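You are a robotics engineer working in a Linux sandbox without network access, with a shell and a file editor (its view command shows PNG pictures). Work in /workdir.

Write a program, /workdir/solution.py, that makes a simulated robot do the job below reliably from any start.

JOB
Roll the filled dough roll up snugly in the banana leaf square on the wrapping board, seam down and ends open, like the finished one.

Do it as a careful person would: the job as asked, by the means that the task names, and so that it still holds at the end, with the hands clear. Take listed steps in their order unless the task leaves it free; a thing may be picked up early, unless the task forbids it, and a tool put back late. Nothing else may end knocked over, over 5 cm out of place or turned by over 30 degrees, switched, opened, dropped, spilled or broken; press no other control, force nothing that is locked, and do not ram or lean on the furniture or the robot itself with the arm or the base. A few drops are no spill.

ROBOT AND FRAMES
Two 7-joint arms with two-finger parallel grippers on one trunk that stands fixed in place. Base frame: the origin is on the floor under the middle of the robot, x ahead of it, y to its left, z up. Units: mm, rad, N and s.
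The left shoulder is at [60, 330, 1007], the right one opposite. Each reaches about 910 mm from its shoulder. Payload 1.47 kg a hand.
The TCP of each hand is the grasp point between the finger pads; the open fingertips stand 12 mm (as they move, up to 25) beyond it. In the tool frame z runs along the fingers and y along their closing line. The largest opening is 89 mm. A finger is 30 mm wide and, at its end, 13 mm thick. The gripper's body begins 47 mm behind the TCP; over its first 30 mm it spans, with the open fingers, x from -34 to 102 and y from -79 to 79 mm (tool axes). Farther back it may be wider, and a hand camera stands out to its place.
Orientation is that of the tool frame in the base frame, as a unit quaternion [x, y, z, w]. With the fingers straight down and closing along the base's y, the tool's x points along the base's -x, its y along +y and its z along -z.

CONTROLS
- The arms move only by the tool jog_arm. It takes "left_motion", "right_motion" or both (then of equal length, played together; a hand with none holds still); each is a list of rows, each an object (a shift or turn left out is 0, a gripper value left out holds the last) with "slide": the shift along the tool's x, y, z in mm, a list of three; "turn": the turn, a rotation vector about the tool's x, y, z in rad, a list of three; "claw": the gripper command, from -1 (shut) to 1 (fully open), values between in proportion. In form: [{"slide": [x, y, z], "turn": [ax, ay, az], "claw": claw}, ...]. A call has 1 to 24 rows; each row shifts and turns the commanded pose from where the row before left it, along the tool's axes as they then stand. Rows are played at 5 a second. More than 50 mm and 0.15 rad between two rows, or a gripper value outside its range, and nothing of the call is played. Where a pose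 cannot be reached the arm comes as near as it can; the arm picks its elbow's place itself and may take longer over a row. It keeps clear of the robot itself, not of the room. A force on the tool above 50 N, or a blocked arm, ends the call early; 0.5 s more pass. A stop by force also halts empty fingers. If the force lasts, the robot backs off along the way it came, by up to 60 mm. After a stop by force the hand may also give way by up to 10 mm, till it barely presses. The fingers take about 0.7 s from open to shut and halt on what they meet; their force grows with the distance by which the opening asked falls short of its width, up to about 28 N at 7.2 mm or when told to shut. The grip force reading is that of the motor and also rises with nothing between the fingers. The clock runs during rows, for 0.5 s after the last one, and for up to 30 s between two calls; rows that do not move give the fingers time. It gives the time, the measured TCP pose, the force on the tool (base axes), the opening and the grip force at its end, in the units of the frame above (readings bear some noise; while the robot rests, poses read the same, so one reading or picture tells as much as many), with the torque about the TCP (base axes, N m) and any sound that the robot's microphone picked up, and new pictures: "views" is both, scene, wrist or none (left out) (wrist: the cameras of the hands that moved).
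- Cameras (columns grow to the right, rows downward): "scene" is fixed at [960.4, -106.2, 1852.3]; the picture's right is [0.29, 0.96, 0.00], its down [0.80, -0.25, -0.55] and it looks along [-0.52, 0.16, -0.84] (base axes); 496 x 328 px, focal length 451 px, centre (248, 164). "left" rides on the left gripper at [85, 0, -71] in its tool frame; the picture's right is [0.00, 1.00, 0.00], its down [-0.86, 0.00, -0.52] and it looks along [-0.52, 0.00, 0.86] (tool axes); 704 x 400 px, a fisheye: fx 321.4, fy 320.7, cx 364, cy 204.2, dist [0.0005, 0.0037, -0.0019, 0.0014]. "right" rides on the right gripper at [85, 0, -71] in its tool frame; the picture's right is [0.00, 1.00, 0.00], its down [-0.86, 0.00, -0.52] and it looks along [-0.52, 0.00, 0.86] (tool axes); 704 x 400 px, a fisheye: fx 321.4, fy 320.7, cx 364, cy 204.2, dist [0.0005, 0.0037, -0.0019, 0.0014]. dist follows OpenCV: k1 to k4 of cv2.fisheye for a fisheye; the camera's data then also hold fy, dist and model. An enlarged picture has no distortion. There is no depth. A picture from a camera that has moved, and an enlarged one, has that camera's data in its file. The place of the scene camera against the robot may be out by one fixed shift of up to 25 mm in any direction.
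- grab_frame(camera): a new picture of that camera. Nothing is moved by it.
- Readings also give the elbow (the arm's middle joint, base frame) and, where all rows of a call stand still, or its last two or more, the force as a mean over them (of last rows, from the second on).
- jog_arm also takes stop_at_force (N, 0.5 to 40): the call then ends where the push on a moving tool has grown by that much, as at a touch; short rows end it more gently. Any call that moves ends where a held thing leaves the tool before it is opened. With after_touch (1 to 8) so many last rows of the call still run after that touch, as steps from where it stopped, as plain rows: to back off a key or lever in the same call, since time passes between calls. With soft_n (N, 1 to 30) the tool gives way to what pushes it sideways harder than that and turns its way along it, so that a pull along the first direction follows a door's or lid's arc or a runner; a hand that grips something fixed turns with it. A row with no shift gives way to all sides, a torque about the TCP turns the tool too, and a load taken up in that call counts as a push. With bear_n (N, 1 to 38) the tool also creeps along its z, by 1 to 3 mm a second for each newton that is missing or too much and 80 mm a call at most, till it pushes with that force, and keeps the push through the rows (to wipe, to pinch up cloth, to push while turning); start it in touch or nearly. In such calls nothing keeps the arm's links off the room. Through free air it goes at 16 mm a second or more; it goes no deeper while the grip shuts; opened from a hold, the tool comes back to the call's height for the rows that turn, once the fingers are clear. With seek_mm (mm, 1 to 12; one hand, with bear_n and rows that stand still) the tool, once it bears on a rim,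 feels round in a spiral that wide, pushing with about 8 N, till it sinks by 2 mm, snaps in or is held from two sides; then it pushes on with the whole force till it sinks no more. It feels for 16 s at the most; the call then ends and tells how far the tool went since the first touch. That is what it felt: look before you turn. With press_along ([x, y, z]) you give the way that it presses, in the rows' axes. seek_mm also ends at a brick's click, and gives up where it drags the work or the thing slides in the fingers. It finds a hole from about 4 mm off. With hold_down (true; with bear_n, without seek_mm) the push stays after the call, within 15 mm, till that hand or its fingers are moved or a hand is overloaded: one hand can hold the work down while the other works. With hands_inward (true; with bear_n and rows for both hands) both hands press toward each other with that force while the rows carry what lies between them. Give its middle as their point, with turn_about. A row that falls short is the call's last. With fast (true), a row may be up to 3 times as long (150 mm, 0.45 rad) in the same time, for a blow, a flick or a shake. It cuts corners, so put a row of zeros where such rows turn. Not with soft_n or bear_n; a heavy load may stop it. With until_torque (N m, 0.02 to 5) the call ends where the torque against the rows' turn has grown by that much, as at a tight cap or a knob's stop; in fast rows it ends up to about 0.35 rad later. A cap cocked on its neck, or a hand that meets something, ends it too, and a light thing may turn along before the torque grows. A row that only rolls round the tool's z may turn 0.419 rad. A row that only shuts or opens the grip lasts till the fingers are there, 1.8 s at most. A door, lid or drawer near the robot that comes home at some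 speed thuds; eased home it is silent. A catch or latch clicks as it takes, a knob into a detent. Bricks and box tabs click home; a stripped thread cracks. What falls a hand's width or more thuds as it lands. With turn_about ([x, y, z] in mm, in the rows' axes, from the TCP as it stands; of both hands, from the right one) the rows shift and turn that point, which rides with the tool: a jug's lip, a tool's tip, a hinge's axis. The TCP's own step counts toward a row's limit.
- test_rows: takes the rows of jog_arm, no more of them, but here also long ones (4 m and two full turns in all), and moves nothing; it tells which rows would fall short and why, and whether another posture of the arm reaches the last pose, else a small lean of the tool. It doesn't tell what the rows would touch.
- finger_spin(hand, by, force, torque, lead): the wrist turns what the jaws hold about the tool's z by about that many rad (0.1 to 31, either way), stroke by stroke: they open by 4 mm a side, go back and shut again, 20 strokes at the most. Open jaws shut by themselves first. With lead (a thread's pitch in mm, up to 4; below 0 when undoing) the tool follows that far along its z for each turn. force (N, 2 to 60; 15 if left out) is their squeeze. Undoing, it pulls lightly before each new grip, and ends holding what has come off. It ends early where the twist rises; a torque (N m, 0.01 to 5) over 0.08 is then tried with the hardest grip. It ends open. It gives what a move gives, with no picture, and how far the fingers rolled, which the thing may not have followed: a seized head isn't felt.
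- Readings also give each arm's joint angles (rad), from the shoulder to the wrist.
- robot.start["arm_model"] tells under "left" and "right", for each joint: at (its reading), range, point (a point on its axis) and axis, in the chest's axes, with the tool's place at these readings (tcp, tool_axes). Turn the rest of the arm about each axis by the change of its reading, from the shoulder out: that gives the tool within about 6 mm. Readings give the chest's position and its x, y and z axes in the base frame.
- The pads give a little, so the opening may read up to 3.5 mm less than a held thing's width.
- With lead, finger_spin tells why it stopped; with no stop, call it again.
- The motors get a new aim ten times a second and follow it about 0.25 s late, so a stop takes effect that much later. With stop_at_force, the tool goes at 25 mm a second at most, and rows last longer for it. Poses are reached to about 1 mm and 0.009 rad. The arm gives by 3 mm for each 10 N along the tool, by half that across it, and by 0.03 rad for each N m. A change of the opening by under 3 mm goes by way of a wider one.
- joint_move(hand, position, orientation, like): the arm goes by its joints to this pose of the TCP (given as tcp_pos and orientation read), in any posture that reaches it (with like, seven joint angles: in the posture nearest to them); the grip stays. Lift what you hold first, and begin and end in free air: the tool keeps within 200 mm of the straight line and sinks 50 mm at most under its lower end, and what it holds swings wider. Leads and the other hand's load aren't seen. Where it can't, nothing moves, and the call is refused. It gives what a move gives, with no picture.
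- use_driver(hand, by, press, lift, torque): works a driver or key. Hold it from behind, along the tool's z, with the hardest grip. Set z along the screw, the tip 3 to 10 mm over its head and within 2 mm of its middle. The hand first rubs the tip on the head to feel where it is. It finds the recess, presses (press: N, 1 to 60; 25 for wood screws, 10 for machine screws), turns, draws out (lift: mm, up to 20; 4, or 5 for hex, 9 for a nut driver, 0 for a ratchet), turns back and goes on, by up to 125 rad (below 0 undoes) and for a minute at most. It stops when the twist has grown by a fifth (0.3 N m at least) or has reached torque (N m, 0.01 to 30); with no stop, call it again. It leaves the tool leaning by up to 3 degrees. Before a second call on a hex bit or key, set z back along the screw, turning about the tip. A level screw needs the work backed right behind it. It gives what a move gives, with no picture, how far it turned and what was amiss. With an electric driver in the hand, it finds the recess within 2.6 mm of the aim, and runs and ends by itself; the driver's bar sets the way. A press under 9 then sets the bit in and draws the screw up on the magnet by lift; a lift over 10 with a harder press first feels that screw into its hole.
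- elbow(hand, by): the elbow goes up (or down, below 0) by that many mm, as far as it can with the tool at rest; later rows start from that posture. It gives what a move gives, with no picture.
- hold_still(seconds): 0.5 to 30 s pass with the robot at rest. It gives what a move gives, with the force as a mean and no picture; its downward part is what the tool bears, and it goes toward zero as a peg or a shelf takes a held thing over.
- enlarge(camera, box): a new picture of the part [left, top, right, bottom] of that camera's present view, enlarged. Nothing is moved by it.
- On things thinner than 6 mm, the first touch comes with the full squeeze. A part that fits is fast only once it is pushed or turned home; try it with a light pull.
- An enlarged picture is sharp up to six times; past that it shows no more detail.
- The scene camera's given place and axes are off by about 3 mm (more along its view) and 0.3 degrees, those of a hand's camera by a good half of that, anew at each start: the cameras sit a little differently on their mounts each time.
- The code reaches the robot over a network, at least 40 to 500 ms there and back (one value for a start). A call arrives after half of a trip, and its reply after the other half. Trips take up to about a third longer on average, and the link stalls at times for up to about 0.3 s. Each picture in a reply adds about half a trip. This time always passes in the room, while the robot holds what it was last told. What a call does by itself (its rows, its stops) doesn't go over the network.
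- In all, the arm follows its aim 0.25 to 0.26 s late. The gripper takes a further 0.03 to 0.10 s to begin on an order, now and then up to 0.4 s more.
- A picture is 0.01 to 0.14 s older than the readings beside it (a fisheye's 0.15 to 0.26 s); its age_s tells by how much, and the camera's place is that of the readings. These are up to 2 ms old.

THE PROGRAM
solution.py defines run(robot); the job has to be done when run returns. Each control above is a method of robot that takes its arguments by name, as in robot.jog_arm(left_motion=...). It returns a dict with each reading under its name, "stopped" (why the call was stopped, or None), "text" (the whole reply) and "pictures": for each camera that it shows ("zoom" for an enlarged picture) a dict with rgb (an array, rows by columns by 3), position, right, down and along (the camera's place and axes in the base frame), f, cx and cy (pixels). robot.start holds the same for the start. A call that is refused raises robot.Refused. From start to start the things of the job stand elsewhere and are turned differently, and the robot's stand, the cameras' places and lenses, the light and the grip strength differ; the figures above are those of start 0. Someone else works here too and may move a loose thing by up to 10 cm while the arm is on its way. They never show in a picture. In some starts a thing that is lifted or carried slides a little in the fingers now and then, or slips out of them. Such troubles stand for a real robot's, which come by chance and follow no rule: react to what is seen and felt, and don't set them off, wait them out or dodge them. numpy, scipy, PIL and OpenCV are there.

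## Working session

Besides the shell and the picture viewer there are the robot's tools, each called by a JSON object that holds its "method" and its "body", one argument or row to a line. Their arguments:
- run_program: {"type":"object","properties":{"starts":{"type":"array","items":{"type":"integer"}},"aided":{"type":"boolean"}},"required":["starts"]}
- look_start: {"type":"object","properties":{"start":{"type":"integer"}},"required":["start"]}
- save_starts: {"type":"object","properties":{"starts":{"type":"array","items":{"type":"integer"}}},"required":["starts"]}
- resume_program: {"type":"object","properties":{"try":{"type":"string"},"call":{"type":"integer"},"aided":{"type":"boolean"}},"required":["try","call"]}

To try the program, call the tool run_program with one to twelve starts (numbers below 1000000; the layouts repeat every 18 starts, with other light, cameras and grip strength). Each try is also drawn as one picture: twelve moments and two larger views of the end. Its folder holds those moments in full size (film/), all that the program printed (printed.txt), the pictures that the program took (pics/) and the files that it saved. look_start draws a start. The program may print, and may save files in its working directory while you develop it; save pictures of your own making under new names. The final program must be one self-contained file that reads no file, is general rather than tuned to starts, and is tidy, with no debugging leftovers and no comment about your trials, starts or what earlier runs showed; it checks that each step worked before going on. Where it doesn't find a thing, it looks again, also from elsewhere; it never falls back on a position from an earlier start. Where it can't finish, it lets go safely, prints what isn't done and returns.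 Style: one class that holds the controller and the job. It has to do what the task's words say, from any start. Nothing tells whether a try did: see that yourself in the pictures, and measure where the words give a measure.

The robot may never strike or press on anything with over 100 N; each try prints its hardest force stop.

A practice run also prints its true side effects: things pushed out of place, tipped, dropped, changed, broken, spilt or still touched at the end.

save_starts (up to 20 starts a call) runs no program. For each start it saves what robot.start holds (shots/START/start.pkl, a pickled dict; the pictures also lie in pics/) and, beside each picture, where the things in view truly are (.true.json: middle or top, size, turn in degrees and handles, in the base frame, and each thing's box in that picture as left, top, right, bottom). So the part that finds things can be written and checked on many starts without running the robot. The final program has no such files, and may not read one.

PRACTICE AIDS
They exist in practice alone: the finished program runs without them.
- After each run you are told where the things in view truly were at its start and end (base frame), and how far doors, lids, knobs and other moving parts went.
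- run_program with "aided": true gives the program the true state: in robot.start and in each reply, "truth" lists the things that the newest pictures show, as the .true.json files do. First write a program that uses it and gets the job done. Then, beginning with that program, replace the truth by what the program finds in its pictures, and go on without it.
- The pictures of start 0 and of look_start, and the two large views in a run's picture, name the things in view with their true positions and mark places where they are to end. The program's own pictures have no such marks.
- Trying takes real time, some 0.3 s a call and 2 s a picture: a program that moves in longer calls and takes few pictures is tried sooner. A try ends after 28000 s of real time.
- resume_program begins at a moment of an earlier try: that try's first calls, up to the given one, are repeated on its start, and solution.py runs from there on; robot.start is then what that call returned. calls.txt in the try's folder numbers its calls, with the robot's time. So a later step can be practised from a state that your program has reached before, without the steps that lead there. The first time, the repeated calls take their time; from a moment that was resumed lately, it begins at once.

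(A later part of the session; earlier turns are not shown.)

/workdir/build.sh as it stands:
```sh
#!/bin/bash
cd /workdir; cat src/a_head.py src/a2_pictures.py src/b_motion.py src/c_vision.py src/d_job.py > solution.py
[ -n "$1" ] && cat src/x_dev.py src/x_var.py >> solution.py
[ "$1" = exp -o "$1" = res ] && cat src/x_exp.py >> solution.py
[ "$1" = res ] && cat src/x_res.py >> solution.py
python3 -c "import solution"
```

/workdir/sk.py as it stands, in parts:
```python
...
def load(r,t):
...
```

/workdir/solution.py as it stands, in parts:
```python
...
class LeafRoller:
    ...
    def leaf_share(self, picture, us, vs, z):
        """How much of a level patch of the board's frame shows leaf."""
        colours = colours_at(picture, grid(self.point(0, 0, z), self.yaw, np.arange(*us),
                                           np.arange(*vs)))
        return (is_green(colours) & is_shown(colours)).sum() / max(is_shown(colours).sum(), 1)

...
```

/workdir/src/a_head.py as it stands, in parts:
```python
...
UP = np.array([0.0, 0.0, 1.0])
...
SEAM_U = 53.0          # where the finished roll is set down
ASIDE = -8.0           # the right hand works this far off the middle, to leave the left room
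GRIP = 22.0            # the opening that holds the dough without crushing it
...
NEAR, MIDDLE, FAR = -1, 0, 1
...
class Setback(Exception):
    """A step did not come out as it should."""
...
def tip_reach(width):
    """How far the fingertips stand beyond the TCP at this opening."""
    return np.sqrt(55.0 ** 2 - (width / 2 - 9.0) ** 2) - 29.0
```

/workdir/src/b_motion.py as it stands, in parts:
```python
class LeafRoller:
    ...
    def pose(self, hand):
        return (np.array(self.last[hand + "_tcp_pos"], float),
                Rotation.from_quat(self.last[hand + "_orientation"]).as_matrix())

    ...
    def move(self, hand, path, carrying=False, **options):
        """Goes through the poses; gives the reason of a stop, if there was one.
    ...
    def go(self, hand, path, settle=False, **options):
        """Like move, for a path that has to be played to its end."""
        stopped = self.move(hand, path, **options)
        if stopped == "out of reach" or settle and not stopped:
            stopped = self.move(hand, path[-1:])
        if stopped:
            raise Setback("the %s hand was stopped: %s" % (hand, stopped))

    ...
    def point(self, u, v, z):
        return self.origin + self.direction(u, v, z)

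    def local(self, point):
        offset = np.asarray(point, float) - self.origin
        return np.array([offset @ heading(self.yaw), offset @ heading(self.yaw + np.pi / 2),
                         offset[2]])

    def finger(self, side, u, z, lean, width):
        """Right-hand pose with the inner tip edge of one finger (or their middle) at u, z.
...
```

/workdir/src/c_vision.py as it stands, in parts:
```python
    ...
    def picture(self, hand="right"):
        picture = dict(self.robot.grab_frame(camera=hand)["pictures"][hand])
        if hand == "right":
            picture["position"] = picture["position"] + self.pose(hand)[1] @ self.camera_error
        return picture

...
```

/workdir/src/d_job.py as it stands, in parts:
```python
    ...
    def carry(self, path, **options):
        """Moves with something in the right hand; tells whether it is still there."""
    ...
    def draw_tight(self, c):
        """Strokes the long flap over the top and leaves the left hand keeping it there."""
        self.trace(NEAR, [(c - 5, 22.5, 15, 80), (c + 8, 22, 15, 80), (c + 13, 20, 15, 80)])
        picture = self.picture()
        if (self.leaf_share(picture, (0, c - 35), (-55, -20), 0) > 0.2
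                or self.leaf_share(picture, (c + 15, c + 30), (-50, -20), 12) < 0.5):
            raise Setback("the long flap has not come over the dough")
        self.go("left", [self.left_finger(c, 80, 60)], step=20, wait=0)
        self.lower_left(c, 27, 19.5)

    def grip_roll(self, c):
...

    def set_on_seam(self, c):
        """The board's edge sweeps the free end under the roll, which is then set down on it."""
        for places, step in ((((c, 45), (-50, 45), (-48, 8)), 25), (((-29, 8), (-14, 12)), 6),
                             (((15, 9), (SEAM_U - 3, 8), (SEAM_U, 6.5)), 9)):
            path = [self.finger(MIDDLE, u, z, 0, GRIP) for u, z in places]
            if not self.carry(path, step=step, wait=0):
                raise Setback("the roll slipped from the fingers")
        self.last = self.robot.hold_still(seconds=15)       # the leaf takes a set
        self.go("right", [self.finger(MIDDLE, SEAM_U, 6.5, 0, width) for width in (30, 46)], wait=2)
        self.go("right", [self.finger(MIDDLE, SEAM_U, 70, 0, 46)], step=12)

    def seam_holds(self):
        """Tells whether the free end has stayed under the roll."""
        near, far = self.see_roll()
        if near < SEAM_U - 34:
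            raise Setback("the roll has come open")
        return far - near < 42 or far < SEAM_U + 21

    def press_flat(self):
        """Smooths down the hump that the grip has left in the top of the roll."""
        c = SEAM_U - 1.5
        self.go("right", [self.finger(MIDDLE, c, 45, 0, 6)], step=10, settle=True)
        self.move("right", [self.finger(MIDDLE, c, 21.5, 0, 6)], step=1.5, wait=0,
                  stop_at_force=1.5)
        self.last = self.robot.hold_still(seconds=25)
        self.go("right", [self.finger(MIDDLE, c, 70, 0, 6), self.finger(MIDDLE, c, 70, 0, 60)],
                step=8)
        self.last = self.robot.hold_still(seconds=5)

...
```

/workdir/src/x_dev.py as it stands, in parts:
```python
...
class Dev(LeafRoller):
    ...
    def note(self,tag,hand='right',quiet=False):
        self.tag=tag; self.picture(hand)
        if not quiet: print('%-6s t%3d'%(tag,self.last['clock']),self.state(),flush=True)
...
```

View /workdir/m.png

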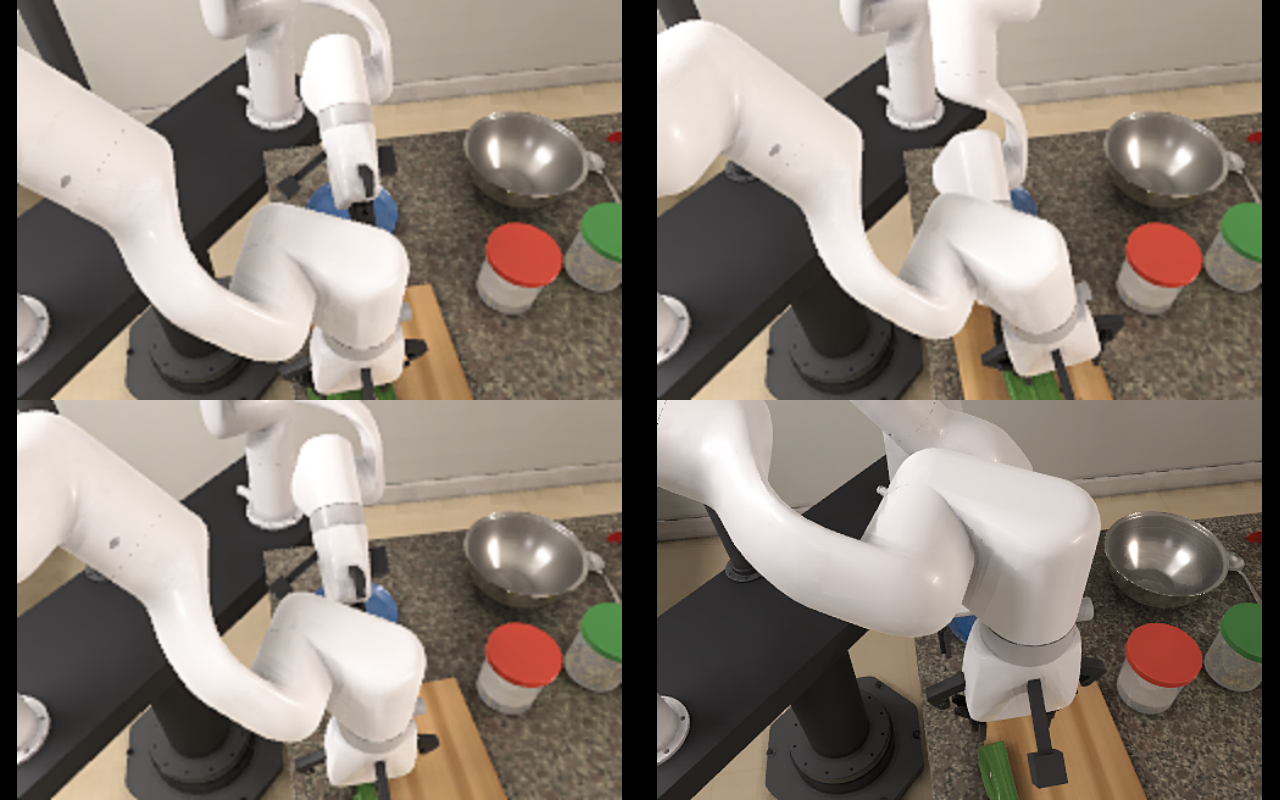

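```bash
cd /workdir; for r in runs/063_start{0,6,10,4,11,9,2,15,5,3}; do echo == $r; grep -E "^(variant|overh|let|drag|grip|roll|   w)" $r/printed.txt; done; cat runs/063_start17/printed.txt
```

```text
== runs/063_start0
variant {'SIDE': -8, 'YAW': 0, 'DRAG': 0}
overh t140 c 72.1 (-20 -59 -1) (86 -62 10) (-16 57 -1) (86 53 6) top 32 D [72.2 -0.8  9. ] y1 t2
let    t169 (49 -62 12) (109 -65 10) (55 53 17) (116 50 9) top 19 D [72.9 -1.5  8. ] y1 t3
   w 26.6 16.4
grip   t194 (56 -62 7) (112 -59 0) (51 52 4) (115 53 0) top 24 D [72.9 -1.5 10. ] y1 t7
roll t229 35..67 (34 -60 13) (66 -63 9) (31 53 3) (69 55 7) top 25 D [51.7 -1.4  9. ] y1 t8
roll t272 35..67 (34 -60 13) (66 -63 9) (31 53 3) (69 55 7) top 25 D [51.7 -1.4  9. ] y1 t8
== runs/063_start6
variant {'SIDE': -8, 'YAW': 0, 'DRAG': 0}
overh t173 c 72.8 (-25 -57 -4) (86 -60 4) (-22 58 -3) (89 55 5) top 31 D [73.2  0.   9. ] y1 t2
let    t201 (46 -60 9) (105 -67 3) (55 55 17) (118 48 0) top 20 D [73.2  0.   9. ] y1 t2
   w 26.2 15.9
grip   t224 (60 -60 12) (119 -55 0) (54 54 5) (115 59 0) top 25 D [72.5 -2.1  8. ] y0 t1
roll t258 36..65 (38 -60 13) (65 -61 8) (32 55 10) (68 59 3) top 25 D [52.  -2.1  9. ] y0 t5
roll t299 35..65 (37 -59 12) (65 -61 8) (31 55 9) (68 59 3) top 25 D [50.6 -2.1  9. ] y0 t7
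== runs/063_start10
variant {'SIDE': -8, 'YAW': 0, 'DRAG': 0}
overh t124 c 72.3 (-19 -58 -1) (85 -61 6) (-17 57 -1) (88 54 5) top 33 D [73.6 -1.4  9. ] y-1 t6
let    t152 (53 -62 14) (112 -61 8) (51 54 15) (113 54 8) top 19 D [75.1 -3.   9. ] y0 t0
   w 26.5 18.4
grip   t174 (59 -63 8) (113 -60 0) (52 52 6) (112 55 0) top 25 D [72.5 -4.8  9. ] y0 t11
roll t207 34..64 (34 -61 13) (65 -62 10) (30 52 6) (66 56 8) top 25 D [50.4 -4.   9. ] y0 t3
roll t247 34..64 (34 -61 7) (65 -62 10) (31 53 6) (66 56 8) top 25 D [50.1 -3.1  9. ] y0 t3
== runs/063_start4
variant {'SIDE': -4, 'YAW': -12, 'DRAG': 0}
overh t162 c 72.3 (-17 -65 -1) (87 -59 9) (-22 50 -2) (89 56 5) top 32 D [73.3 -2.2  9. ] y0 t6
let    t189 (60 -61 10) (122 -57 4) (49 53 13) (112 58 3) top 20 D [74.7 -2.2  9. ] y2 t1
   w 26.0 15.2
grip   t212 (57 -60 5) (118 -58 0) (50 53 7) (117 57 0) top 25 D [73.3 -2.2  9. ] y0 t14
roll t246 32..65 (35 -62 5) (69 -59 6) (29 52 8) (63 55 7) top 26 D [51.3 -4.   9. ] y1 t4
roll t288 32..65 (35 -62 5) (69 -59 5) (29 52 8) (63 55 6) top 25 D [49.9 -4.   9. ] y1 t2
== runs/063_start11
variant {'SIDE': -4, 'YAW': -12, 'DRAG': 0}
overh t126 c 72.4 (-23 -55 -2) (86 -59 10) (-19 60 -1) (87 56 11) top 31 D [72.2 -0.9  9. ] y2 t9
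let    t151 (53 -58 12) (114 -55 6) (49 57 14) (109 60 7) top 20 D [72.9 -0.2  9. ] y2 t5
   w 25.6 15.0
grip   t178 (58 -59 10) (118 -53 0) (52 55 3) (115 58 3) top 27 D [72.9 -1.6  9. ] y1 t12
roll t210 33..68 (34 -57 14) (65 -60 5) (29 55 10) (72 59 2) top 30 D [52.4 -0.7  9. ] y0 t1
roll t250 33..68 (33 -58 14) (65 -60 5) (30 55 11) (72 59 2) top 28 D [52.4 -0.7  9. ] y0 t1
== runs/063_start9
variant {'SIDE': -4, 'YAW': -12, 'DRAG': 0}
overh t164 c 73.0 (-23 -57 -3) (87 -57 7) (-24 58 -3) (88 58 4) top 33 D [73.2  0.5  9. ] y2 t2
let    t193 (53 -58 14) (113 -58 1) (50 58 13) (114 57 0) top 21 D [73.2  0.5  9. ] y2 t2
   w 26.1 17.1
grip   t216 (62 -58 11) (115 -58 0) (56 56 9) (119 58 0) top 28 D [73.9 -0.2  9. ] y1 t5
roll t250 34..64 (38 -58 15) (67 -59 9) (32 56 9) (66 58 9) top 26 D [49.9 -1.   9. ] y1 t5
roll t292 34..64 (38 -58 15) (67 -59 9) (32 56 9) (66 58 9) top 26 D [49.9 -1.   9. ] y1 t5
== runs/063_start2
variant {'SIDE': -4, 'YAW': -12, 'DRAG': 0}
overh t182 c 72.5 (-20 -59 -1) (84 -61 6) (-19 56 -1) (89 55 9) top 33 D [72.5 -2.7  9. ] y0 t9
let    t214 (52 -60 10) (111 -57 7) (48 55 12) (107 57 9) top 21 D [72.5 -2.7  9. ] y0 t8
   w 26.2 13.6
grip   t240 (61 -60 11) (109 -58 0) (54 54 3) (115 55 2) top 29 D [74.6 -3.4  9. ] y1 t9
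roll t278 35..68 (37 -60 15) (66 -63 11) (33 54 10) (70 56 9) top 27 D [52.  -3.4  9. ] y1 t3
roll t321 35..67 (37 -60 15) (66 -63 11) (33 54 10) (70 56 9) top 27 D [52.  -3.4  9. ] y1 t3
== runs/063_start15
variant {'SIDE': 0, 'YAW': 0, 'DRAG': 8}
overh t198 c 72.3 (-19 -61 -1) (84 -60 8) (-19 54 -1) (90 54 7) top 34 D [73.1 -1.6  9. ] y0 t8
let    t225 (54 -61 11) (116 -57 8) (48 54 14) (109 58 8) top 20 D [73.1 -1.6  9. ] y0 t7
drag   t235 (54 -61 11) (114 -57 9) (48 54 13) (109 57 8) top 21 D [73.1 -1.6  9. ] y0 t7
   w 26.4 13.8
grip   t250 (55 -61 6) (114 -57 0) (48 53 6) (115 54 0) top 25 D [73.1 -1.6  9. ] y0 t22
roll t285 29..63 (28 -60 7) (65 -59 8) (27 54 6) (64 56 12) top 25 D [48.4 -1.1  9. ] y1 t4
roll t326 29..64 (28 -60 8) (66 -58 14) (27 54 6) (65 56 10) top 25 D [49.1 -1.8  9. ] y1 t3
== runs/063_start5
variant {'SIDE': 0, 'YAW': 0, 'DRAG': 8}
overh t204 c 72.3 (-21 -56 -2) (89 -58 8) (-18 58 -1) (87 56 5) top 30 D [72.6 -2.4  9. ] y1 t7
let    t235 (54 -58 12) (113 -53 5) (47 58 11) (107 61 7) top 21 D [72.6 -2.4  9. ] y2 t7
drag   t247 (53 -59 12) (113 -53 6) (46 57 10) (107 61 7) top 21 D [72.6 -2.4  9. ] y2 t7
   w 26.7 13.8
grip   t263 (58 -57 16) (108 -57 0) (58 58 8) (115 57 1) top 28 D [74.  -2.6  9. ] y1 t4
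roll t300 39..70 (36 -58 15) (65 -62 13) (38 57 12) (73 57 6) top 30 D [54.7 -3.9  9. ] y-1 t2
roll t344 39..71 (36 -58 14) (69 -58 11) (38 56 12) (73 57 6) top 30 D [54.7 -3.9  9. ] y-1 t2
== runs/063_start3
variant {'SIDE': 0, 'YAW': 0, 'DRAG': 8, 'AGAIN': 1}
overh t134 c 73.3 (-21 -57 -1) (84 -62 6) (-16 58 -1) (90 54 4) top 33 D [73.8 -1.9  9. ] y0 t7
let    t162 (54 -60 13) (116 -54 5) (49 55 9) (108 60 8) top 21 D [73.8 -1.9  9. ] y0 t6
drag   t173 (53 -58 15) (114 -56 5) (51 56 8) (112 58 8) top 22 D [73.8 -1.9  9. ] y-3 t5
   w 26.5 15.2
grip   t189 (61 -62 5) (112 -57 0) (52 52 7) (111 58 0) top 29 D [73.7 -4.8 10. ] y1 t9
roll t224 35..67 (36 -61 10) (66 -64 8) (32 53 10) (71 58 5) top 27 D [51.8 -3.7  9. ] y1 t7
   w 26.5 15.6
grip   t260 (37 -61 5) (65 -63 10) (33 53 7) (71 58 10) top 29 D [51.8 -3.7 11. ] y1 t7
roll t295 36..68 (37 -61 5) (66 -63 7) (33 55 10) (73 58 4) top 28 D [54. -3. 10.] y0 t11
roll t337 36..67 (35 -60 10) (65 -63 7) (33 55 8) (72 59 5) top 27 D [52.5 -3.  10. ] y1 t8
variant {'SIDE': -8, 'YAW': 0, 'DRAG': 0, 'ABORT': 1}
cal [ 0.1  0.2 -0. ]
Beginning anew: trial.
overh t268 c 72.0 (-20 -59 3) (85 -61 6) (-16 56 15) (87 53 3) top 34 D [72.3 -1.   9. ] y1 t7
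let    t294 (38 -61 16) (95 -61 9) (45 53 23) (93 50 19) top 25 D [72.3 -1.   9. ] y1 t7
   w 26.0 7.0
grip   t342 (36 -59 2) (85 -62 12) (42 55 2) (90 53 6) top 27 D [73.8 -1.   9. ] y0 t10
   STOP t344 stopped in row 2 (right hand): the held thing left the tool; the comma carry set_on_seam
   hold? False 21.2 0.0 stopped in row 2 (right hand): the held thing left the tool; t 344.1
   hold? False 21.2 0.0 stopped in row 2 (right hand): the held thing left the tool; t 344.1
Beginning anew: the roll slipped from the fingers.
The dough is not rolled up in the leaf: the leaf is not to be seen.
```

```bash
cd /workdir; python3 -c "
from PIL import Image
import glob
fs=[sorted(glob.glob('runs/063_start%d/s*_roll.png'%n))[-1] for n in (0,6,10,9)]
ims=[Image.open(f).convert('RGB') for f in fs]; w,h=ims[0].size; print(w,h)
N=Image.new('RGB',(2*w,2*h))
for i,m in enumerate(ims): N.paste(m,(i%2*w,i//2*h))
N.save('m.png')"; python3 -c "
import pickle
d=pickle.load(open('/workdir/runs/063_start0/k00_wide_views.pkl','rb'))
for k,v in d['truth'].items():
    if any(s in k for s in ('leaf','roll','finished')): print(k,v)"
```

```text
704 704
banana leaf square {'name': 'banana leaf square', 'centre': [597.0, 21.0, 818.0], 'corners': [[503.0, 8.0, 818.0], [585.0, -73.0, 818.0], [690.0, 34.0, 818.0], [609.0, 115.0, 818.0]], 'top_z': 818.0}
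filled dough roll {'name': 'filled dough roll', 'centre': [439.0, 258.0, 813.0], 'size': [72.0, 26.0, 17.0], 'yaw': -118.0, 'tilt': 3, 'foot_top_z': [804.0, 823.0]}
```

View /workdir/m.png

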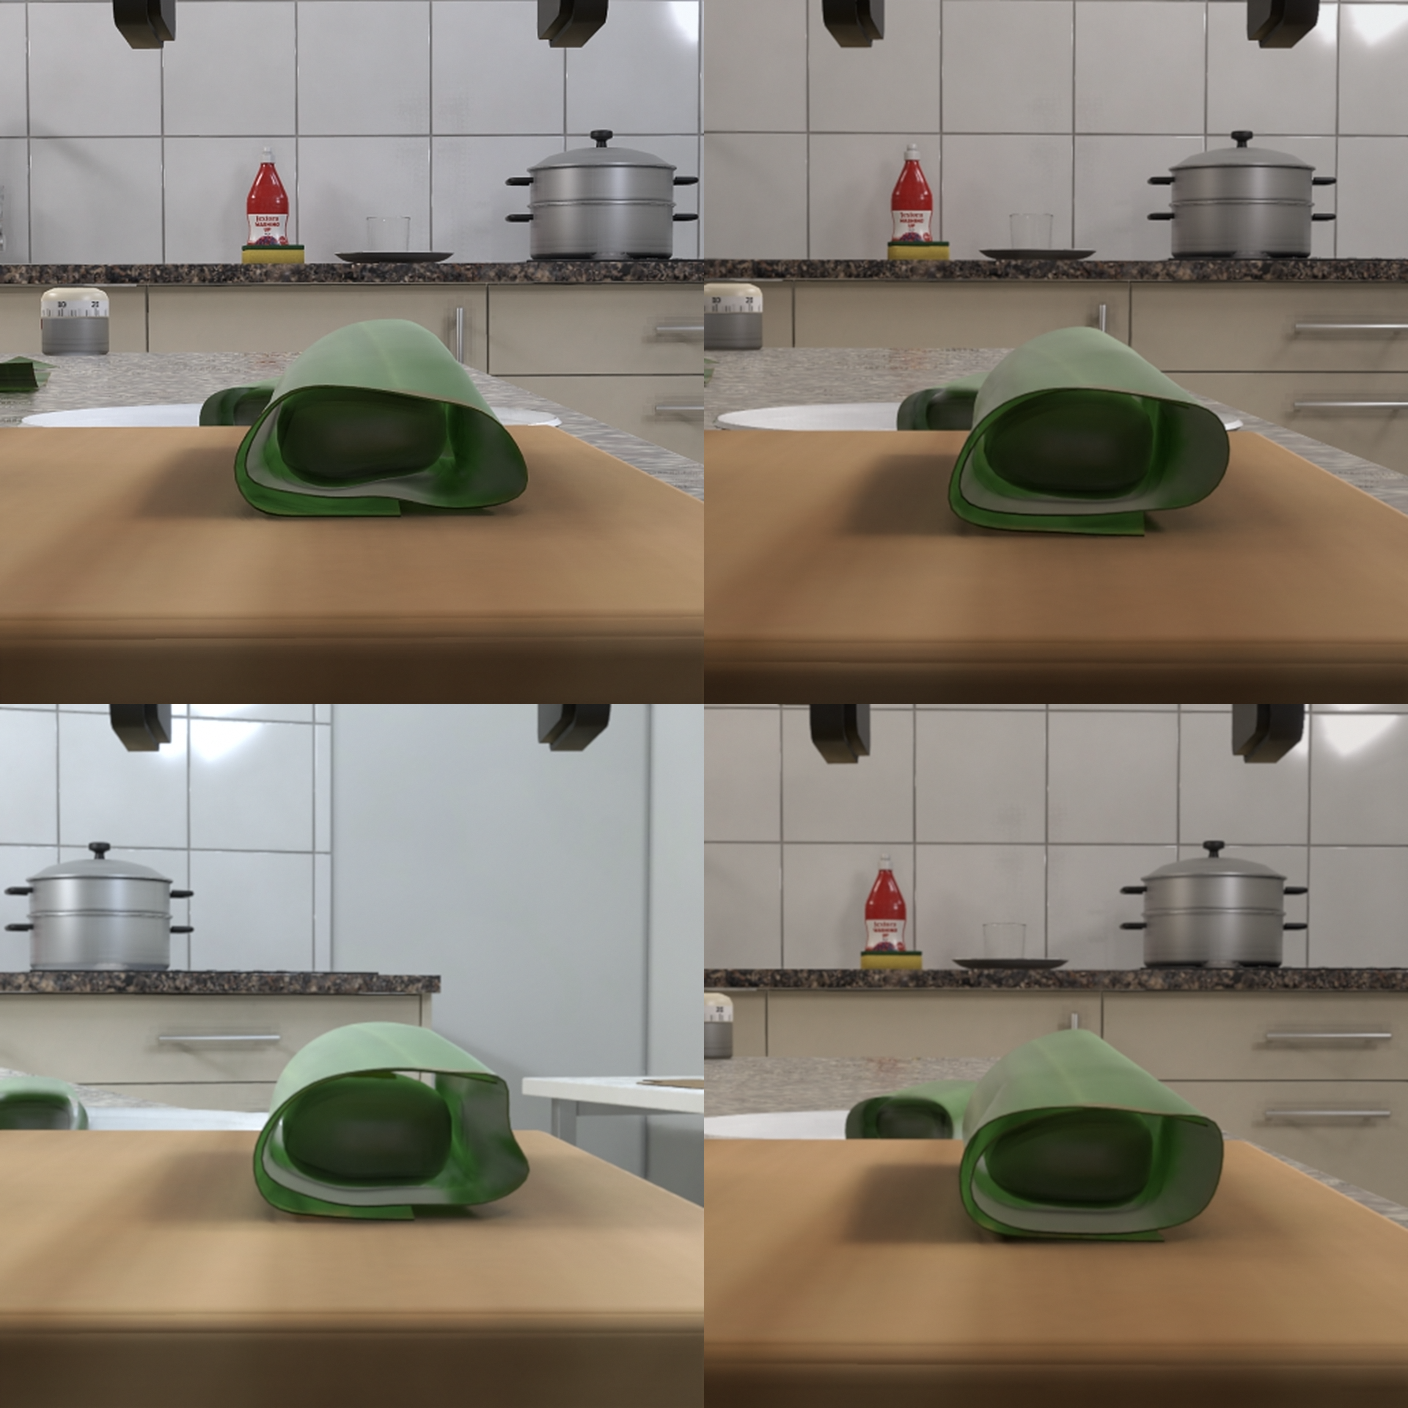

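```bash
cd /workdir; cp -r src xp/src_063; cat src/x_res.py; python3 - <<'E'
import pickle,glob,numpy as np
import solution as S
for r in sorted(glob.glob('runs/063_start*')):
    f=sorted(glob.glob(r+'/k*_let.pkl'))[0]; d=pickle.load(open(f,'rb'))
    o=S.LeafRoller.__new__(S.LeafRoller); o.origin=d['origin']; o.yaw=d['yaw']; c=d['c']; p=d['pic']
    print(r, round(o.leaf_share(p,(0,c-35),(-55,-20),0),2), round(o.leaf_share(p,(c+15,c+30),(-50,-20),12),2), round(o.leaf_share(p,(c+15,c+30),(-55,-28),12),2))
d=pickle.load(open('runs/063_start12/k25_grip.pkl','rb')); print(d['origin'].tolist(),d['yaw'],d['c'])
E
```

```text
RESUME={(608.0, 32.6, 864.2): {'origin': [530.5969632738609, -45.47626299993593, 818.0], 'yaw': 0.7881136356444547, 'c': 73.5, 'A': 59.5, 'cal': [-0.0, -0.3, 0.0], 'tag': 'let', 'run': '054_start0'}, (647.7, -128.0, 864.2): {'origin': [570.855993835241, -204.0679302160515, 818.0], 'yaw': 0.7834885909653089, 'c': 70.9, 'A': 58.2, 'cal': [-2.4, -0.0, -0.0], 'tag': 'let', 'run': '054_start2'}}

def run(robot):
    r=RESUME[min(RESUME,key=lambda k:np.linalg.norm(np.array(k)-robot.start['right_tcp_pos']))]; globals().update(VARIANTS.get(r['run'],{}))
    d=Dev(robot); d.origin=np.array(r['origin']); d.yaw=r['yaw']; d.c=c=r['c']; d.camera_error=np.array(r['cal']); d.turned=True; d.spin=d.yaw-np.pi; d.left_at_work=True
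    d.rest_axes=np.diag([-1.,1,-1]); d.rest_posture=[0.9,-0.4,-0.3,2.0,-0.1,1.5,-2.5]; d.leaf=(d.point(-20,0,0),d.yaw)
    try: d.resume(r['tag'],c,r['A'])
    except Setback as e: print('SETBACK',e); d.note('fail')
runs/063_start0 0.0 1.0 1.0
runs/063_start10 0.0 1.0 1.0
runs/063_start11 0.0 1.0 0.87
runs/063_start12 0.0 1.0 0.98
runs/063_start15 0.0 1.0 0.96
runs/063_start17 0.18 0.41 0.45
runs/063_start2 0.0 1.0 0.95
runs/063_start3 0.0 1.0 0.88
runs/063_start4 0.0 1.0 0.99
runs/063_start5 0.0 1.0 0.91
runs/063_start6 0.0 1.0 1.0
runs/063_start9 0.0 1.0 0.94
[529.2594155946663, -133.62068891110448, 818.0] 0.8160079688496974 75.31619252143645
```

```bash
cd /workdir; python3 - <<'E'
s=open('src/d_job.py').read()
old=s[s.index('        """Strokes the long flap over the top and leaves'):s.index('        picture = self.picture()\n        if (self.leaf_share(picture, (0, c - 35)')]
new='''        """Strokes the long flap over the top and leaves the left hand keeping it there."""
        path = []
        for share in np.linspace(0, 1, 8)[1:]:
            self.aside = ASIDE * share
            z = np.interp(share, (0, 0.7, 1), (22.5, 22, 20))
            path.append(self.finger(NEAR, c - 5 + 18 * share, z, 15, 80))
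        self.aside = 0.0
        self.go("right", path, wait=2)
'''
s=s.replace(old,new)
old=s[s.index('    def set_on_seam'):s.index('        self.last = self.robot.hold_still(seconds=15)')]
new='''    def carry_roll(self, places, step):
        if not self.carry([self.finger(MIDDLE, u, z, 0, GRIP) for u, z in places], step=step,
                          wait=0):
            raise Setback("the roll slipped from the fingers")

    def sweep(self, u, z):
        """Takes the roll low over the board; where its leaf snags, it goes back and on higher."""
        for lift in (0, 3, 6, 10):
            goal = self.finger(MIDDLE, u, z + lift, 0, GRIP)
            if not self.move("right", [goal], carrying=True, step=5, wait=0, stop_at_force=1.5):
                return
            here = self.local(self.pose("right")[0])[0]
            self.carry_roll([(here - 7, z + lift + 4)], 5)
        raise Setback("the roll snags on the board")

    def set_on_seam(self, c):
        """The board's edge sweeps the free end under the roll, which is then set down on it."""
        self.carry_roll([(c, 45), (-50, 45), (-48, 8)], 25)
        for u, z in ((-29, 8), (-14, 12), (15, 9), (SEAM_U - 3, 8)):
            self.sweep(u, z)
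        self.carry_roll([(SEAM_U, 6.5)], 5)
'''
s=s.replace(old,new)
open('src/d_job.py','w').write(s)
E
cat > src/x_exp.py <<'E'
class Dev(Dev):
    def play(self,hand,path,**k):
        r=super().play(hand,path,**k)
        if k.get('stop_at_force')==1.5 and (r or VERB): print('   sweep',self.local(self.pose(hand)[0]-UP*tip_reach(GRIP)).round(1),(self.local(self.origin+np.array(self.last['right_ft_force']))).round(1),str(r)[:60])
        return r
VERB=0
E
cat > src/x_res.py <<'E'
def run(robot):
    global VERB; VERB=1
    d=Dev(robot); d.origin=np.array([529.2594155946663, -133.62068891110448, 818.0]); d.yaw=0.8160079688496974; d.c=c=75.316; d.camera_error=np.array([-3.2,1.5,0]); d.turned=True; d.spin=d.yaw-np.pi; d.left_at_work=True
    d.rest_axes=np.diag([-1.,1,-1]); d.rest_posture=[0.9,-0.4,-0.3,2.0,-0.1,1.5,-2.5]; d.leaf=(d.point(-20,0,0),d.yaw)
    try:
        d.set_on_seam(c+1); print(d.seam_holds()); print(d.T.get('wrapping board'))
    except Setback as e: print('SETBACK',e); d.note('fail')
E
./build.sh res
```

```text
(no output)
```

{"method": "resume_program", "body": {
  "try": "063_start12",
  "call": 139,
  "aided": true
}}

```text
start 12: the program ran to its end; ended at 295 s after 20 calls; force stops 0; side effects: none; picture: runs/064_start12/film.png
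truly, at the start (base frame, mm): banana leaf square middle [590.0, -64.0, 818.0]; filled dough roll middle [419.0, 151.0, 813.0], turned -136.0 degrees; steel mixing bowl middle [580.0, 368.0, 845.0], turned 135.0 degrees; starch tub lid middle [658.0, 163.0, 897.0], turned 135.0 degrees; starch tub middle [658.0, 163.0, 850.0], turned 135.0 degrees; blue saucer middle [388.0, 143.0, 808.0], turned 127.0 degrees; bean tub lid middle [753.0, 279.0, 897.0], turned 135.0 degrees; bean tub middle [753.0, 279.0, 850.0], turned 135.0 degrees; soup spoon middle [725.0, 456.0, 809.0], turned 139.0 degrees; wrapping board middle [592.0, -61.0, 809.0], turned -43.0 degrees
truly, at the end (base frame, mm): banana leaf square middle [567.0, -96.0, 829.0]; filled dough roll middle [564.0, -95.0, 827.0], turned 138.0 degrees; wrapping board middle [592.0, -61.0, 809.0], turned -43.0 degrees; blue saucer middle [388.0, 143.0, 808.0], turned 127.0 degrees; finished leaf roll middle [746.0, -237.0, 815.0], turned -53.0 degrees; white saucer middle [746.0, -237.0, 808.0], turned 135.0 degrees; starch tub lid middle [658.0, 163.0, 897.0], turned 135.0 degrees; starch tub middle [658.0, 163.0, 850.0], turned 135.0 degrees; steel mixing bowl middle [580.0, 368.0, 845.0], turned 135.0 degrees; bean tub lid middle [753.0, 279.0, 897.0], turned 135.0 degrees; bean tub middle [753.0, 279.0, 850.0], turned 135.0 degrees
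   sweep [-29.1  -0.3   7.6] [-0.2 -0.6 -1.1] None
   sweep [-13.9   0.1  12.3] [ 0.   0.1 -0.6] None
   sweep [ 2.3 -0.1  9.5] [0.4 0.1 0.4] stopped in row 5 (right hand): the force on the tool changed
   sweep [15.8 -1.  11.9] [0.1 0.5 0. ] None
   sweep [46.7 -0.2  8.8] [0.  0.  0.2] stopped in row 7 (right hand): the force on the tool changed
   sweep [50.1  0.1 10.5] [ 0.6  0.1 -1. ] None
roll t293 33..68 (38 -61 11) (67 -66 10) (30 53 7) (70 65 4) top 26 D [51.9  1.2  9. ] y1 t4
True
{'name': 'wrapping board', 'centre': [592.0, -61.0, 809.0], 'size': [260.0, 190.0, 18.0], 'yaw': -43.0, 'tilt': 0, 'foot_top_z': [800.0, 818.0]}
```

```bash
cd /workdir; python3 - <<'E'
s=open('src/d_job.py').read()
old=s[s.index('    def sweep(self'):s.index('        self.last = self.robot.hold_still(seconds=15)')]
new='''    def sweep(self, places):
        """Takes the roll low over the board; where it drags, it goes back and on a bit higher."""
        lift = 0
        for u, z in places:
            while self.move("right", [self.finger(MIDDLE, u, z + lift, 0, GRIP)], carrying=True,
                            step=5, wait=0, stop_at_force=1.5):
                lift += 2
                if lift > 12:
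                    raise Setback("the roll snags on the board")
                self.carry_roll([(self.local(self.pose("right")[0])[0] - 7, z + lift + 2)], 5)

    def set_on_seam(self, c):
        """The board's edge sweeps the free end under the roll, which is then set down on it."""
        self.carry_roll([(c, 45), (-50, 45), (-48, 8)], 25)
        self.sweep([(-29, 8), (-14, 12), (15, 9), (SEAM_U - 3, 8)])
        self.carry_roll([(SEAM_U, 6.5)], 5)
'''
s=s.replace(old,new).replace("c, 21.5, 0, 6)","c, 20.5, 0, 6)")
open('src/d_job.py','w').write(s)
E
./build.sh
```

```text
(no output)
```

{"method": "run_program", "body": {
  "starts": [36,37,38,39,40,41,42,43,44,45,46,47]
}}

```text
start 36: the program ran to its end; ended at 265 s after 127 calls; force stops 0; side effects: none; picture: runs/065_start36/film.png
truly, at the start (base frame, mm): banana leaf square middle [597.0, 21.0, 818.0]; filled dough roll middle [439.0, 258.0, 813.0], turned -118.0 degrees; wrapping board middle [599.0, 23.0, 809.0], turned -45.0 degrees; blue saucer middle [428.0, 241.0, 808.0], turned 124.0 degrees; starch tub lid middle [658.0, 233.0, 897.0], turned 135.0 degrees; finished leaf roll middle [746.0, -166.0, 815.0], turned -53.0 degrees
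truly, at the end (base frame, mm): banana leaf square middle [570.0, -10.0, 828.0]; filled dough roll middle [569.0, -10.0, 827.0], turned 136.0 degrees; wrapping board middle [599.0, 23.0, 809.0], turned -45.0 degrees; starch tub lid middle [658.0, 233.0, 897.0], turned 135.0 degrees; finished leaf roll middle [746.0, -166.0, 815.0], turned -53.0 degrees; starch tub middle [658.0, 233.0, 850.0], turned 135.0 degrees; white saucer middle [746.0, -166.0, 808.0], turned 135.0 degrees; blue saucer middle [428.0, 241.0, 808.0], turned 124.0 degrees; steel mixing bowl middle [580.0, 438.0, 845.0], turned 135.0 degrees; bean tub lid middle [753.0, 350.0, 897.0], turned 135.0 degrees; bean tub middle [753.0, 350.0, 850.0], turned 135.0 degrees
The roll lies closed on the board, seam down.

start 37: the program ran to its end; ended at 312 s after 135 calls; force stops 0; side effects: none; picture: runs/065_start37/film.png
truly, at the start (base frame, mm): banana leaf square middle [646.0, 17.0, 818.0]; filled dough roll middle [462.0, 147.0, 813.0], turned 34.0 degrees; blue saucer middle [463.0, 186.0, 808.0], turned 139.0 degrees; wrapping board middle [648.0, 19.0, 809.0], turned -41.0 degrees; starch tub lid middle [728.0, 233.0, 897.0], turned 135.0 degrees; starch tub middle [728.0, 233.0, 850.0], turned 135.0 degrees; steel mixing bowl middle [651.0, 438.0, 845.0], turned 135.0 degrees; finished leaf roll middle [817.0, -166.0, 815.0], turned -53.0 degrees
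truly, at the end (base frame, mm): banana leaf square middle [621.0, -14.0, 829.0]; filled dough roll middle [620.0, -16.0, 827.0], turned -42.0 degrees; wrapping board middle [648.0, 19.0, 809.0], turned -41.0 degrees; starch tub lid middle [728.0, 233.0, 897.0], turned 135.0 degrees; finished leaf roll middle [817.0, -166.0, 815.0], turned -53.0 degrees; starch tub middle [728.0, 233.0, 850.0], turned 135.0 degrees; white saucer middle [817.0, -166.0, 808.0], turned 135.0 degrees; blue saucer middle [463.0, 185.0, 808.0], turned 139.0 degrees; bean tub lid middle [824.0, 350.0, 897.0], turned 135.0 degrees
The roll lies closed on the board, seam down.

start 38: the program ran to its end; ended at 212 s after 99 calls; force stops 0; side effects: none; picture: runs/065_start38/film.png
truly, at the start (base frame, mm): banana leaf square middle [638.0, -140.0, 818.0]; filled dough roll middle [450.0, 54.0, 813.0], turned -1.0 degrees; blue saucer middle [448.0, 83.0, 808.0], turned 145.0 degrees; wrapping board middle [640.0, -138.0, 809.0], turned -45.0 degrees; starch tub lid middle [728.0, 92.0, 897.0], turned 135.0 degrees; steel mixing bowl middle [651.0, 297.0, 845.0], turned 135.0 degrees
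truly, at the end (base frame, mm): banana leaf square middle [638.0, -140.0, 818.0]; filled dough roll middle [450.0, 54.0, 813.0], turned -1.0 degrees; wrapping board middle [640.0, -138.0, 809.0], turned -45.0 degrees; starch tub lid middle [728.0, 92.0, 897.0], turned 135.0 degrees; finished leaf roll middle [817.0, -308.0, 815.0], turned -53.0 degrees; starch tub middle [728.0, 92.0, 850.0], turned 135.0 degrees; white saucer middle [817.0, -308.0, 808.0], turned 135.0 degrees; blue saucer middle [448.0, 83.0, 808.0], turned 145.0 degrees; bean tub lid middle [824.0, 209.0, 897.0], turned 135.0 degrees; bean tub middle [824.0, 209.0, 850.0], turned 135.0 degrees
Beginning anew: the leaf and the board are not to be seen.
Beginning anew: the leaf and the board are not to be seen.
The dough is not rolled up in the leaf: the leaf and the board are not to be seen.

start 39: the program ran to its end; ended at 273 s after 124 calls; force stops 0; side effects: none; picture: runs/065_start39/film.png
truly, at the start (base frame, mm): banana leaf square middle [662.0, -61.0, 818.0]; filled dough roll middle [514.0, 119.0, 813.0], turned 112.0 degrees; blue saucer middle [489.0, 130.0, 808.0], turned 115.0 degrees; starch tub lid middle [728.0, 163.0, 897.0], turned 135.0 degrees; starch tub middle [728.0, 163.0, 850.0], turned 135.0 degrees; steel mixing bowl middle [651.0, 368.0, 845.0], turned 135.0 degrees; wrapping board middle [664.0, -59.0, 809.0], turned -44.0 degrees; bean tub lid middle [824.0, 279.0, 897.0], turned 135.0 degrees
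truly, at the end (base frame, mm): banana leaf square middle [635.0, -91.0, 830.0]; filled dough roll middle [635.0, -93.0, 827.0], turned -43.0 degrees; wrapping board middle [664.0, -59.0, 809.0], turned -44.0 degrees; starch tub lid middle [728.0, 163.0, 897.0], turned 135.0 degrees; finished leaf roll middle [817.0, -237.0, 815.0], turned -53.0 degrees; white saucer middle [817.0, -237.0, 808.0], turned 135.0 degrees; starch tub middle [728.0, 163.0, 850.0], turned 135.0 degrees; blue saucer middle [489.0, 130.0, 808.0], turned 115.0 degrees; bean tub lid middle [824.0, 279.0, 897.0], turned 135.0 degrees; bean tub middle [824.0, 279.0, 850.0], turned 135.0 degrees
The roll lies closed on the board, seam down.

start 40: the program ran to its end; ended at 292 s after 150 calls; force stops 0; side effects: none; picture: runs/065_start40/film.png
truly, at the start (base frame, mm): banana leaf square middle [636.0, -62.0, 818.0]; filled dough roll middle [520.0, 202.0, 808.0], turned 119.0 degrees; blue saucer middle [449.0, 140.0, 808.0], turned 139.0 degrees; wrapping board middle [638.0, -59.0, 809.0], turned -44.0 degrees; steel mixing bowl middle [651.0, 368.0, 845.0], turned 135.0 degrees; starch tub lid middle [728.0, 163.0, 897.0], turned 135.0 degrees; starch tub middle [728.0, 163.0, 850.0], turned 135.0 degrees
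truly, at the end (base frame, mm): banana leaf square middle [611.0, -94.0, 830.0]; filled dough roll middle [610.0, -94.0, 827.0], turned -44.0 degrees; wrapping board middle [638.0, -59.0, 809.0], turned -44.0 degrees; starch tub lid middle [728.0, 163.0, 897.0], turned 135.0 degrees; finished leaf roll middle [817.0, -237.0, 815.0], turned -53.0 degrees; white saucer middle [817.0, -237.0, 808.0], turned 135.0 degrees; starch tub middle [728.0, 163.0, 850.0], turned 135.0 degrees; blue saucer middle [449.0, 140.0, 808.0], turned 139.0 degrees; bean tub lid middle [824.0, 279.0, 897.0], turned 135.0 degrees
The roll lies closed on the board, seam down.

start 41: the program ran to its end; ended at 301 s after 162 calls; force stops 0; side effects: none; picture: runs/065_start41/film.png
truly, at the start (base frame, mm): banana leaf square middle [652.0, -128.0, 818.0]; filled dough roll middle [389.0, -14.0, 808.0], turned -65.0 degrees; blue saucer middle [470.0, 39.0, 808.0], turned 135.0 degrees; starch tub lid middle [728.0, 92.0, 897.0], turned 135.0 degrees; steel mixing bowl middle [651.0, 297.0, 845.0], turned 135.0 degrees; wrapping board middle [654.0, -125.0, 809.0], turned -38.0 degrees; starch tub middle [728.0, 92.0, 850.0], turned 135.0 degrees
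truly, at the end (base frame, mm): banana leaf square middle [631.0, -153.0, 825.0]; filled dough roll middle [622.0, -163.0, 828.0], turned 141.0 degrees; wrapping board middle [654.0, -125.0, 809.0], turned -38.0 degrees; finished leaf roll middle [817.0, -308.0, 815.0], turned -53.0 degrees; white saucer middle [817.0, -308.0, 808.0], turned 135.0 degrees; blue saucer middle [470.0, 39.0, 808.0], turned 135.0 degrees
Beginning anew: the right hand was stopped: out of reach.
Beginning anew: the leaf is not to be seen.
The dough is not rolled up in the leaf: the leaf is not to be seen.

start 42: the program ran to its end; ended at 264 s after 127 calls; force stops 0; side effects: none; picture: runs/065_start42/film.png
truly, at the start (base frame, mm): banana leaf square middle [628.0, -74.0, 818.0]; filled dough roll middle [356.0, 176.0, 808.0], turned -162.0 degrees; blue saucer middle [435.0, 74.0, 808.0], turned 135.0 degrees; starch tub lid middle [693.0, 127.0, 897.0], turned 135.0 degrees; steel mixing bowl middle [615.0, 332.0, 845.0], turned 135.0 degrees; starch tub middle [693.0, 127.0, 850.0], turned 135.0 degrees; wrapping board middle [630.0, -72.0, 809.0], turned -47.0 degrees; bean tub lid middle [788.0, 244.0, 897.0], turned 135.0 degrees; bean tub middle [788.0, 244.0, 850.0], turned 135.0 degrees
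truly, at the end (base frame, mm): banana leaf square middle [601.0, -105.0, 829.0]; filled dough roll middle [599.0, -105.0, 827.0], turned 135.0 degrees; wrapping board middle [630.0, -72.0, 809.0], turned -47.0 degrees; starch tub lid middle [693.0, 127.0, 897.0], turned 135.0 degrees; starch tub middle [693.0, 127.0, 850.0], turned 135.0 degrees; blue saucer middle [435.0, 74.0, 808.0], turned 135.0 degrees; finished leaf roll middle [781.0, -272.0, 815.0], turned -53.0 degrees; white saucer middle [781.0, -272.0, 808.0], turned 135.0 degrees; bean tub lid middle [788.0, 244.0, 897.0], turned 135.0 degrees; bean tub middle [788.0, 244.0, 850.0], turned 135.0 degrees
The roll lies closed on the board, seam down.

start 43: the program ran to its end; ended at 304 s after 140 calls; force stops 0; side effects: none; picture: runs/065_start43/film.png
truly, at the start (base frame, mm): banana leaf square middle [615.0, -92.0, 818.0]; filled dough roll middle [498.0, 108.0, 813.0], turned 114.0 degrees; blue saucer middle [455.0, 86.0, 808.0], turned 137.0 degrees; wrapping board middle [617.0, -90.0, 809.0], turned -42.0 degrees; starch tub lid middle [693.0, 127.0, 897.0], turned 135.0 degrees; starch tub middle [693.0, 127.0, 850.0], turned 135.0 degrees; steel mixing bowl middle [615.0, 332.0, 845.0], turned 135.0 degrees
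truly, at the end (base frame, mm): banana leaf square middle [590.0, -123.0, 831.0]; filled dough roll middle [590.0, -125.0, 827.0], turned -41.0 degrees; wrapping board middle [617.0, -90.0, 809.0], turned -42.0 degrees; starch tub lid middle [693.0, 127.0, 897.0], turned 135.0 degrees; finished leaf roll middle [781.0, -272.0, 815.0], turned -53.0 degrees; white saucer middle [781.0, -272.0, 808.0], turned 135.0 degrees; starch tub middle [693.0, 127.0, 850.0], turned 135.0 degrees; blue saucer middle [455.0, 86.0, 808.0], turned 137.0 degrees; bean tub lid middle [788.0, 244.0, 897.0], turned 135.0 degrees
The dough is not in the hand; looking for it again.
The roll lies closed on the board, seam down.

start 44: the program ran to its end; ended at 435 s after 214 calls; force stops 0; side effects: none; picture: runs/065_start44/film.png
truly, at the start (base frame, mm): banana leaf square middle [445.0, -142.0, 818.0]; filled dough roll middle [481.0, 163.0, 813.0], turned -176.0 degrees; blue saucer middle [494.0, 120.0, 808.0], turned 111.0 degrees; starch tub lid middle [630.0, -50.0, 897.0], turned 90.0 degrees; wrapping board middle [448.0, -142.0, 809.0], turned -94.0 degrees; starch tub middle [630.0, -50.0, 850.0], turned 90.0 degrees; finished leaf roll middle [410.0, -395.0, 815.0], turned -98.0 degrees; white saucer middle [410.0, -395.0, 808.0], turned 90.0 degrees; steel mixing bowl middle [720.0, 150.0, 845.0], turned 90.0 degrees; bean tub lid middle [780.0, -35.0, 897.0], turned 90.0 degrees
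truly, at the end (base frame, mm): banana leaf square middle [416.0, -137.0, 827.0]; filled dough roll middle [408.0, -134.0, 827.0], turned 83.0 degrees; finished leaf roll middle [410.0, -395.0, 815.0], turned -98.0 degrees; white saucer middle [410.0, -395.0, 808.0], turned 90.0 degrees; wrapping board middle [448.0, -142.0, 809.0], turned -94.0 degrees; starch tub lid middle [630.0, -50.0, 897.0], turned 90.0 degrees; starch tub middle [630.0, -50.0, 850.0], turned 90.0 degrees; banana leaf middle [635.0, -588.0, 808.0]; banana leaf middle [658.0, -585.0, 801.0]; bean tub lid middle [780.0, -35.0, 897.0], turned 90.0 degrees; bean tub middle [780.0, -35.0, 850.0], turned 90.0 degrees
The free end has sprung out; turning it under again.
The free end has sprung out; turning it under again.
The free end has sprung out; turning it under again.
Beginning anew: the free end does not stay under the roll.
Beginning anew: the leaf is not to be seen.
The dough is not rolled up in the leaf: the leaf is not to be seen.

start 45: the program ran to its end; ended at 332 s after 158 calls; force stops 0; side effects: none; picture: runs/065_start45/film.png
truly, at the start (base frame, mm): banana leaf square middle [615.0, -148.0, 818.0]; filled dough roll middle [461.0, 132.0, 813.0], turned 16.0 degrees; blue saucer middle [468.0, 86.0, 808.0], turned 129.0 degrees; wrapping board middle [617.0, -146.0, 809.0], turned -47.0 degrees; steel mixing bowl middle [615.0, 262.0, 845.0], turned 135.0 degrees; starch tub lid middle [693.0, 57.0, 897.0], turned 135.0 degrees
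truly, at the end (base frame, mm): banana leaf square middle [575.0, -185.0, 828.0]; filled dough roll middle [586.0, -178.0, 827.0], turned -46.0 degrees; wrapping board middle [617.0, -146.0, 809.0], turned -47.0 degrees; finished leaf roll middle [781.0, -343.0, 815.0], turned -53.0 degrees; white saucer middle [781.0, -343.0, 808.0], turned 135.0 degrees; starch tub lid middle [693.0, 57.0, 897.0], turned 135.0 degrees; blue saucer middle [468.0, 86.0, 808.0], turned 129.0 degrees; starch tub middle [693.0, 57.0, 850.0], turned 135.0 degrees
Beginning anew: the roll has come open.
Beginning anew: the leaf is not to be seen.
The dough is not rolled up in the leaf: the leaf is not to be seen.

start 46: the program ran to its end; ended at 290 s after 145 calls; force stops 0; side effects: none; picture: runs/065_start46/film.png
truly, at the start (base frame, mm): banana leaf square middle [435.0, -150.0, 818.0]; filled dough roll middle [384.0, 150.0, 813.0], turned 57.0 degrees; blue saucer middle [406.0, 137.0, 808.0], turned 89.0 degrees; starch tub lid middle [630.0, -50.0, 897.0], turned 90.0 degrees; wrapping board middle [438.0, -150.0, 809.0], turned -106.0 degrees; starch tub middle [630.0, -50.0, 850.0], turned 90.0 degrees; finished leaf roll middle [410.0, -395.0, 815.0], turned -98.0 degrees; white saucer middle [410.0, -395.0, 808.0], turned 90.0 degrees; steel mixing bowl middle [720.0, 150.0, 845.0], turned 90.0 degrees; bean tub lid middle [780.0, -35.0, 897.0], turned 90.0 degrees
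truly, at the end (base frame, mm): banana leaf square middle [394.0, -140.0, 829.0]; filled dough roll middle [393.0, -141.0, 827.0], turned -105.0 degrees; wrapping board middle [438.0, -150.0, 809.0], turned -106.0 degrees; starch tub lid middle [630.0, -50.0, 897.0], turned 90.0 degrees; starch tub middle [630.0, -50.0, 850.0], turned 90.0 degrees; finished leaf roll middle [410.0, -395.0, 815.0], turned -98.0 degrees; white saucer middle [410.0, -395.0, 808.0], turned 90.0 degrees; blue saucer middle [406.0, 137.0, 808.0], turned 89.0 degrees; bean tub lid middle [780.0, -35.0, 897.0], turned 90.0 degrees; bean tub middle [780.0, -35.0, 850.0], turned 90.0 degrees
The roll lies closed on the board, seam down.

start 47: the program ran to its end; ended at 296 s after 125 calls; force stops 0; side effects: none; picture: runs/065_start47/film.png
truly, at the start (base frame, mm): banana leaf square middle [629.0, -87.0, 818.0]; filled dough roll middle [487.0, 124.0, 813.0], turned -126.0 degrees; wrapping board middle [631.0, -85.0, 809.0], turned -44.0 degrees; blue saucer middle [479.0, 155.0, 808.0], turned 153.0 degrees; starch tub lid middle [693.0, 127.0, 897.0], turned 135.0 degrees; steel mixing bowl middle [615.0, 332.0, 845.0], turned 135.0 degrees; starch tub middle [693.0, 127.0, 850.0], turned 135.0 degrees; finished leaf roll middle [781.0, -272.0, 815.0], turned -53.0 degrees; white saucer middle [781.0, -272.0, 808.0], turned 135.0 degrees
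truly, at the end (base frame, mm): banana leaf square middle [596.0, -115.0, 829.0]; filled dough roll middle [596.0, -117.0, 827.0], turned 136.0 degrees; wrapping board middle [631.0, -85.0, 809.0], turned -44.0 degrees; starch tub lid middle [693.0, 127.0, 897.0], turned 135.0 degrees; finished leaf roll middle [781.0, -272.0, 815.0], turned -53.0 degrees; starch tub middle [693.0, 127.0, 850.0], turned 135.0 degrees; white saucer middle [781.0, -272.0, 808.0], turned 135.0 degrees; blue saucer middle [479.0, 155.0, 808.0], turned 153.0 degrees; bean tub lid middle [788.0, 244.0, 897.0], turned 135.0 degrees; bean tub middle [788.0, 244.0, 850.0], turned 135.0 degrees
The roll lies closed on the board, seam down.
```

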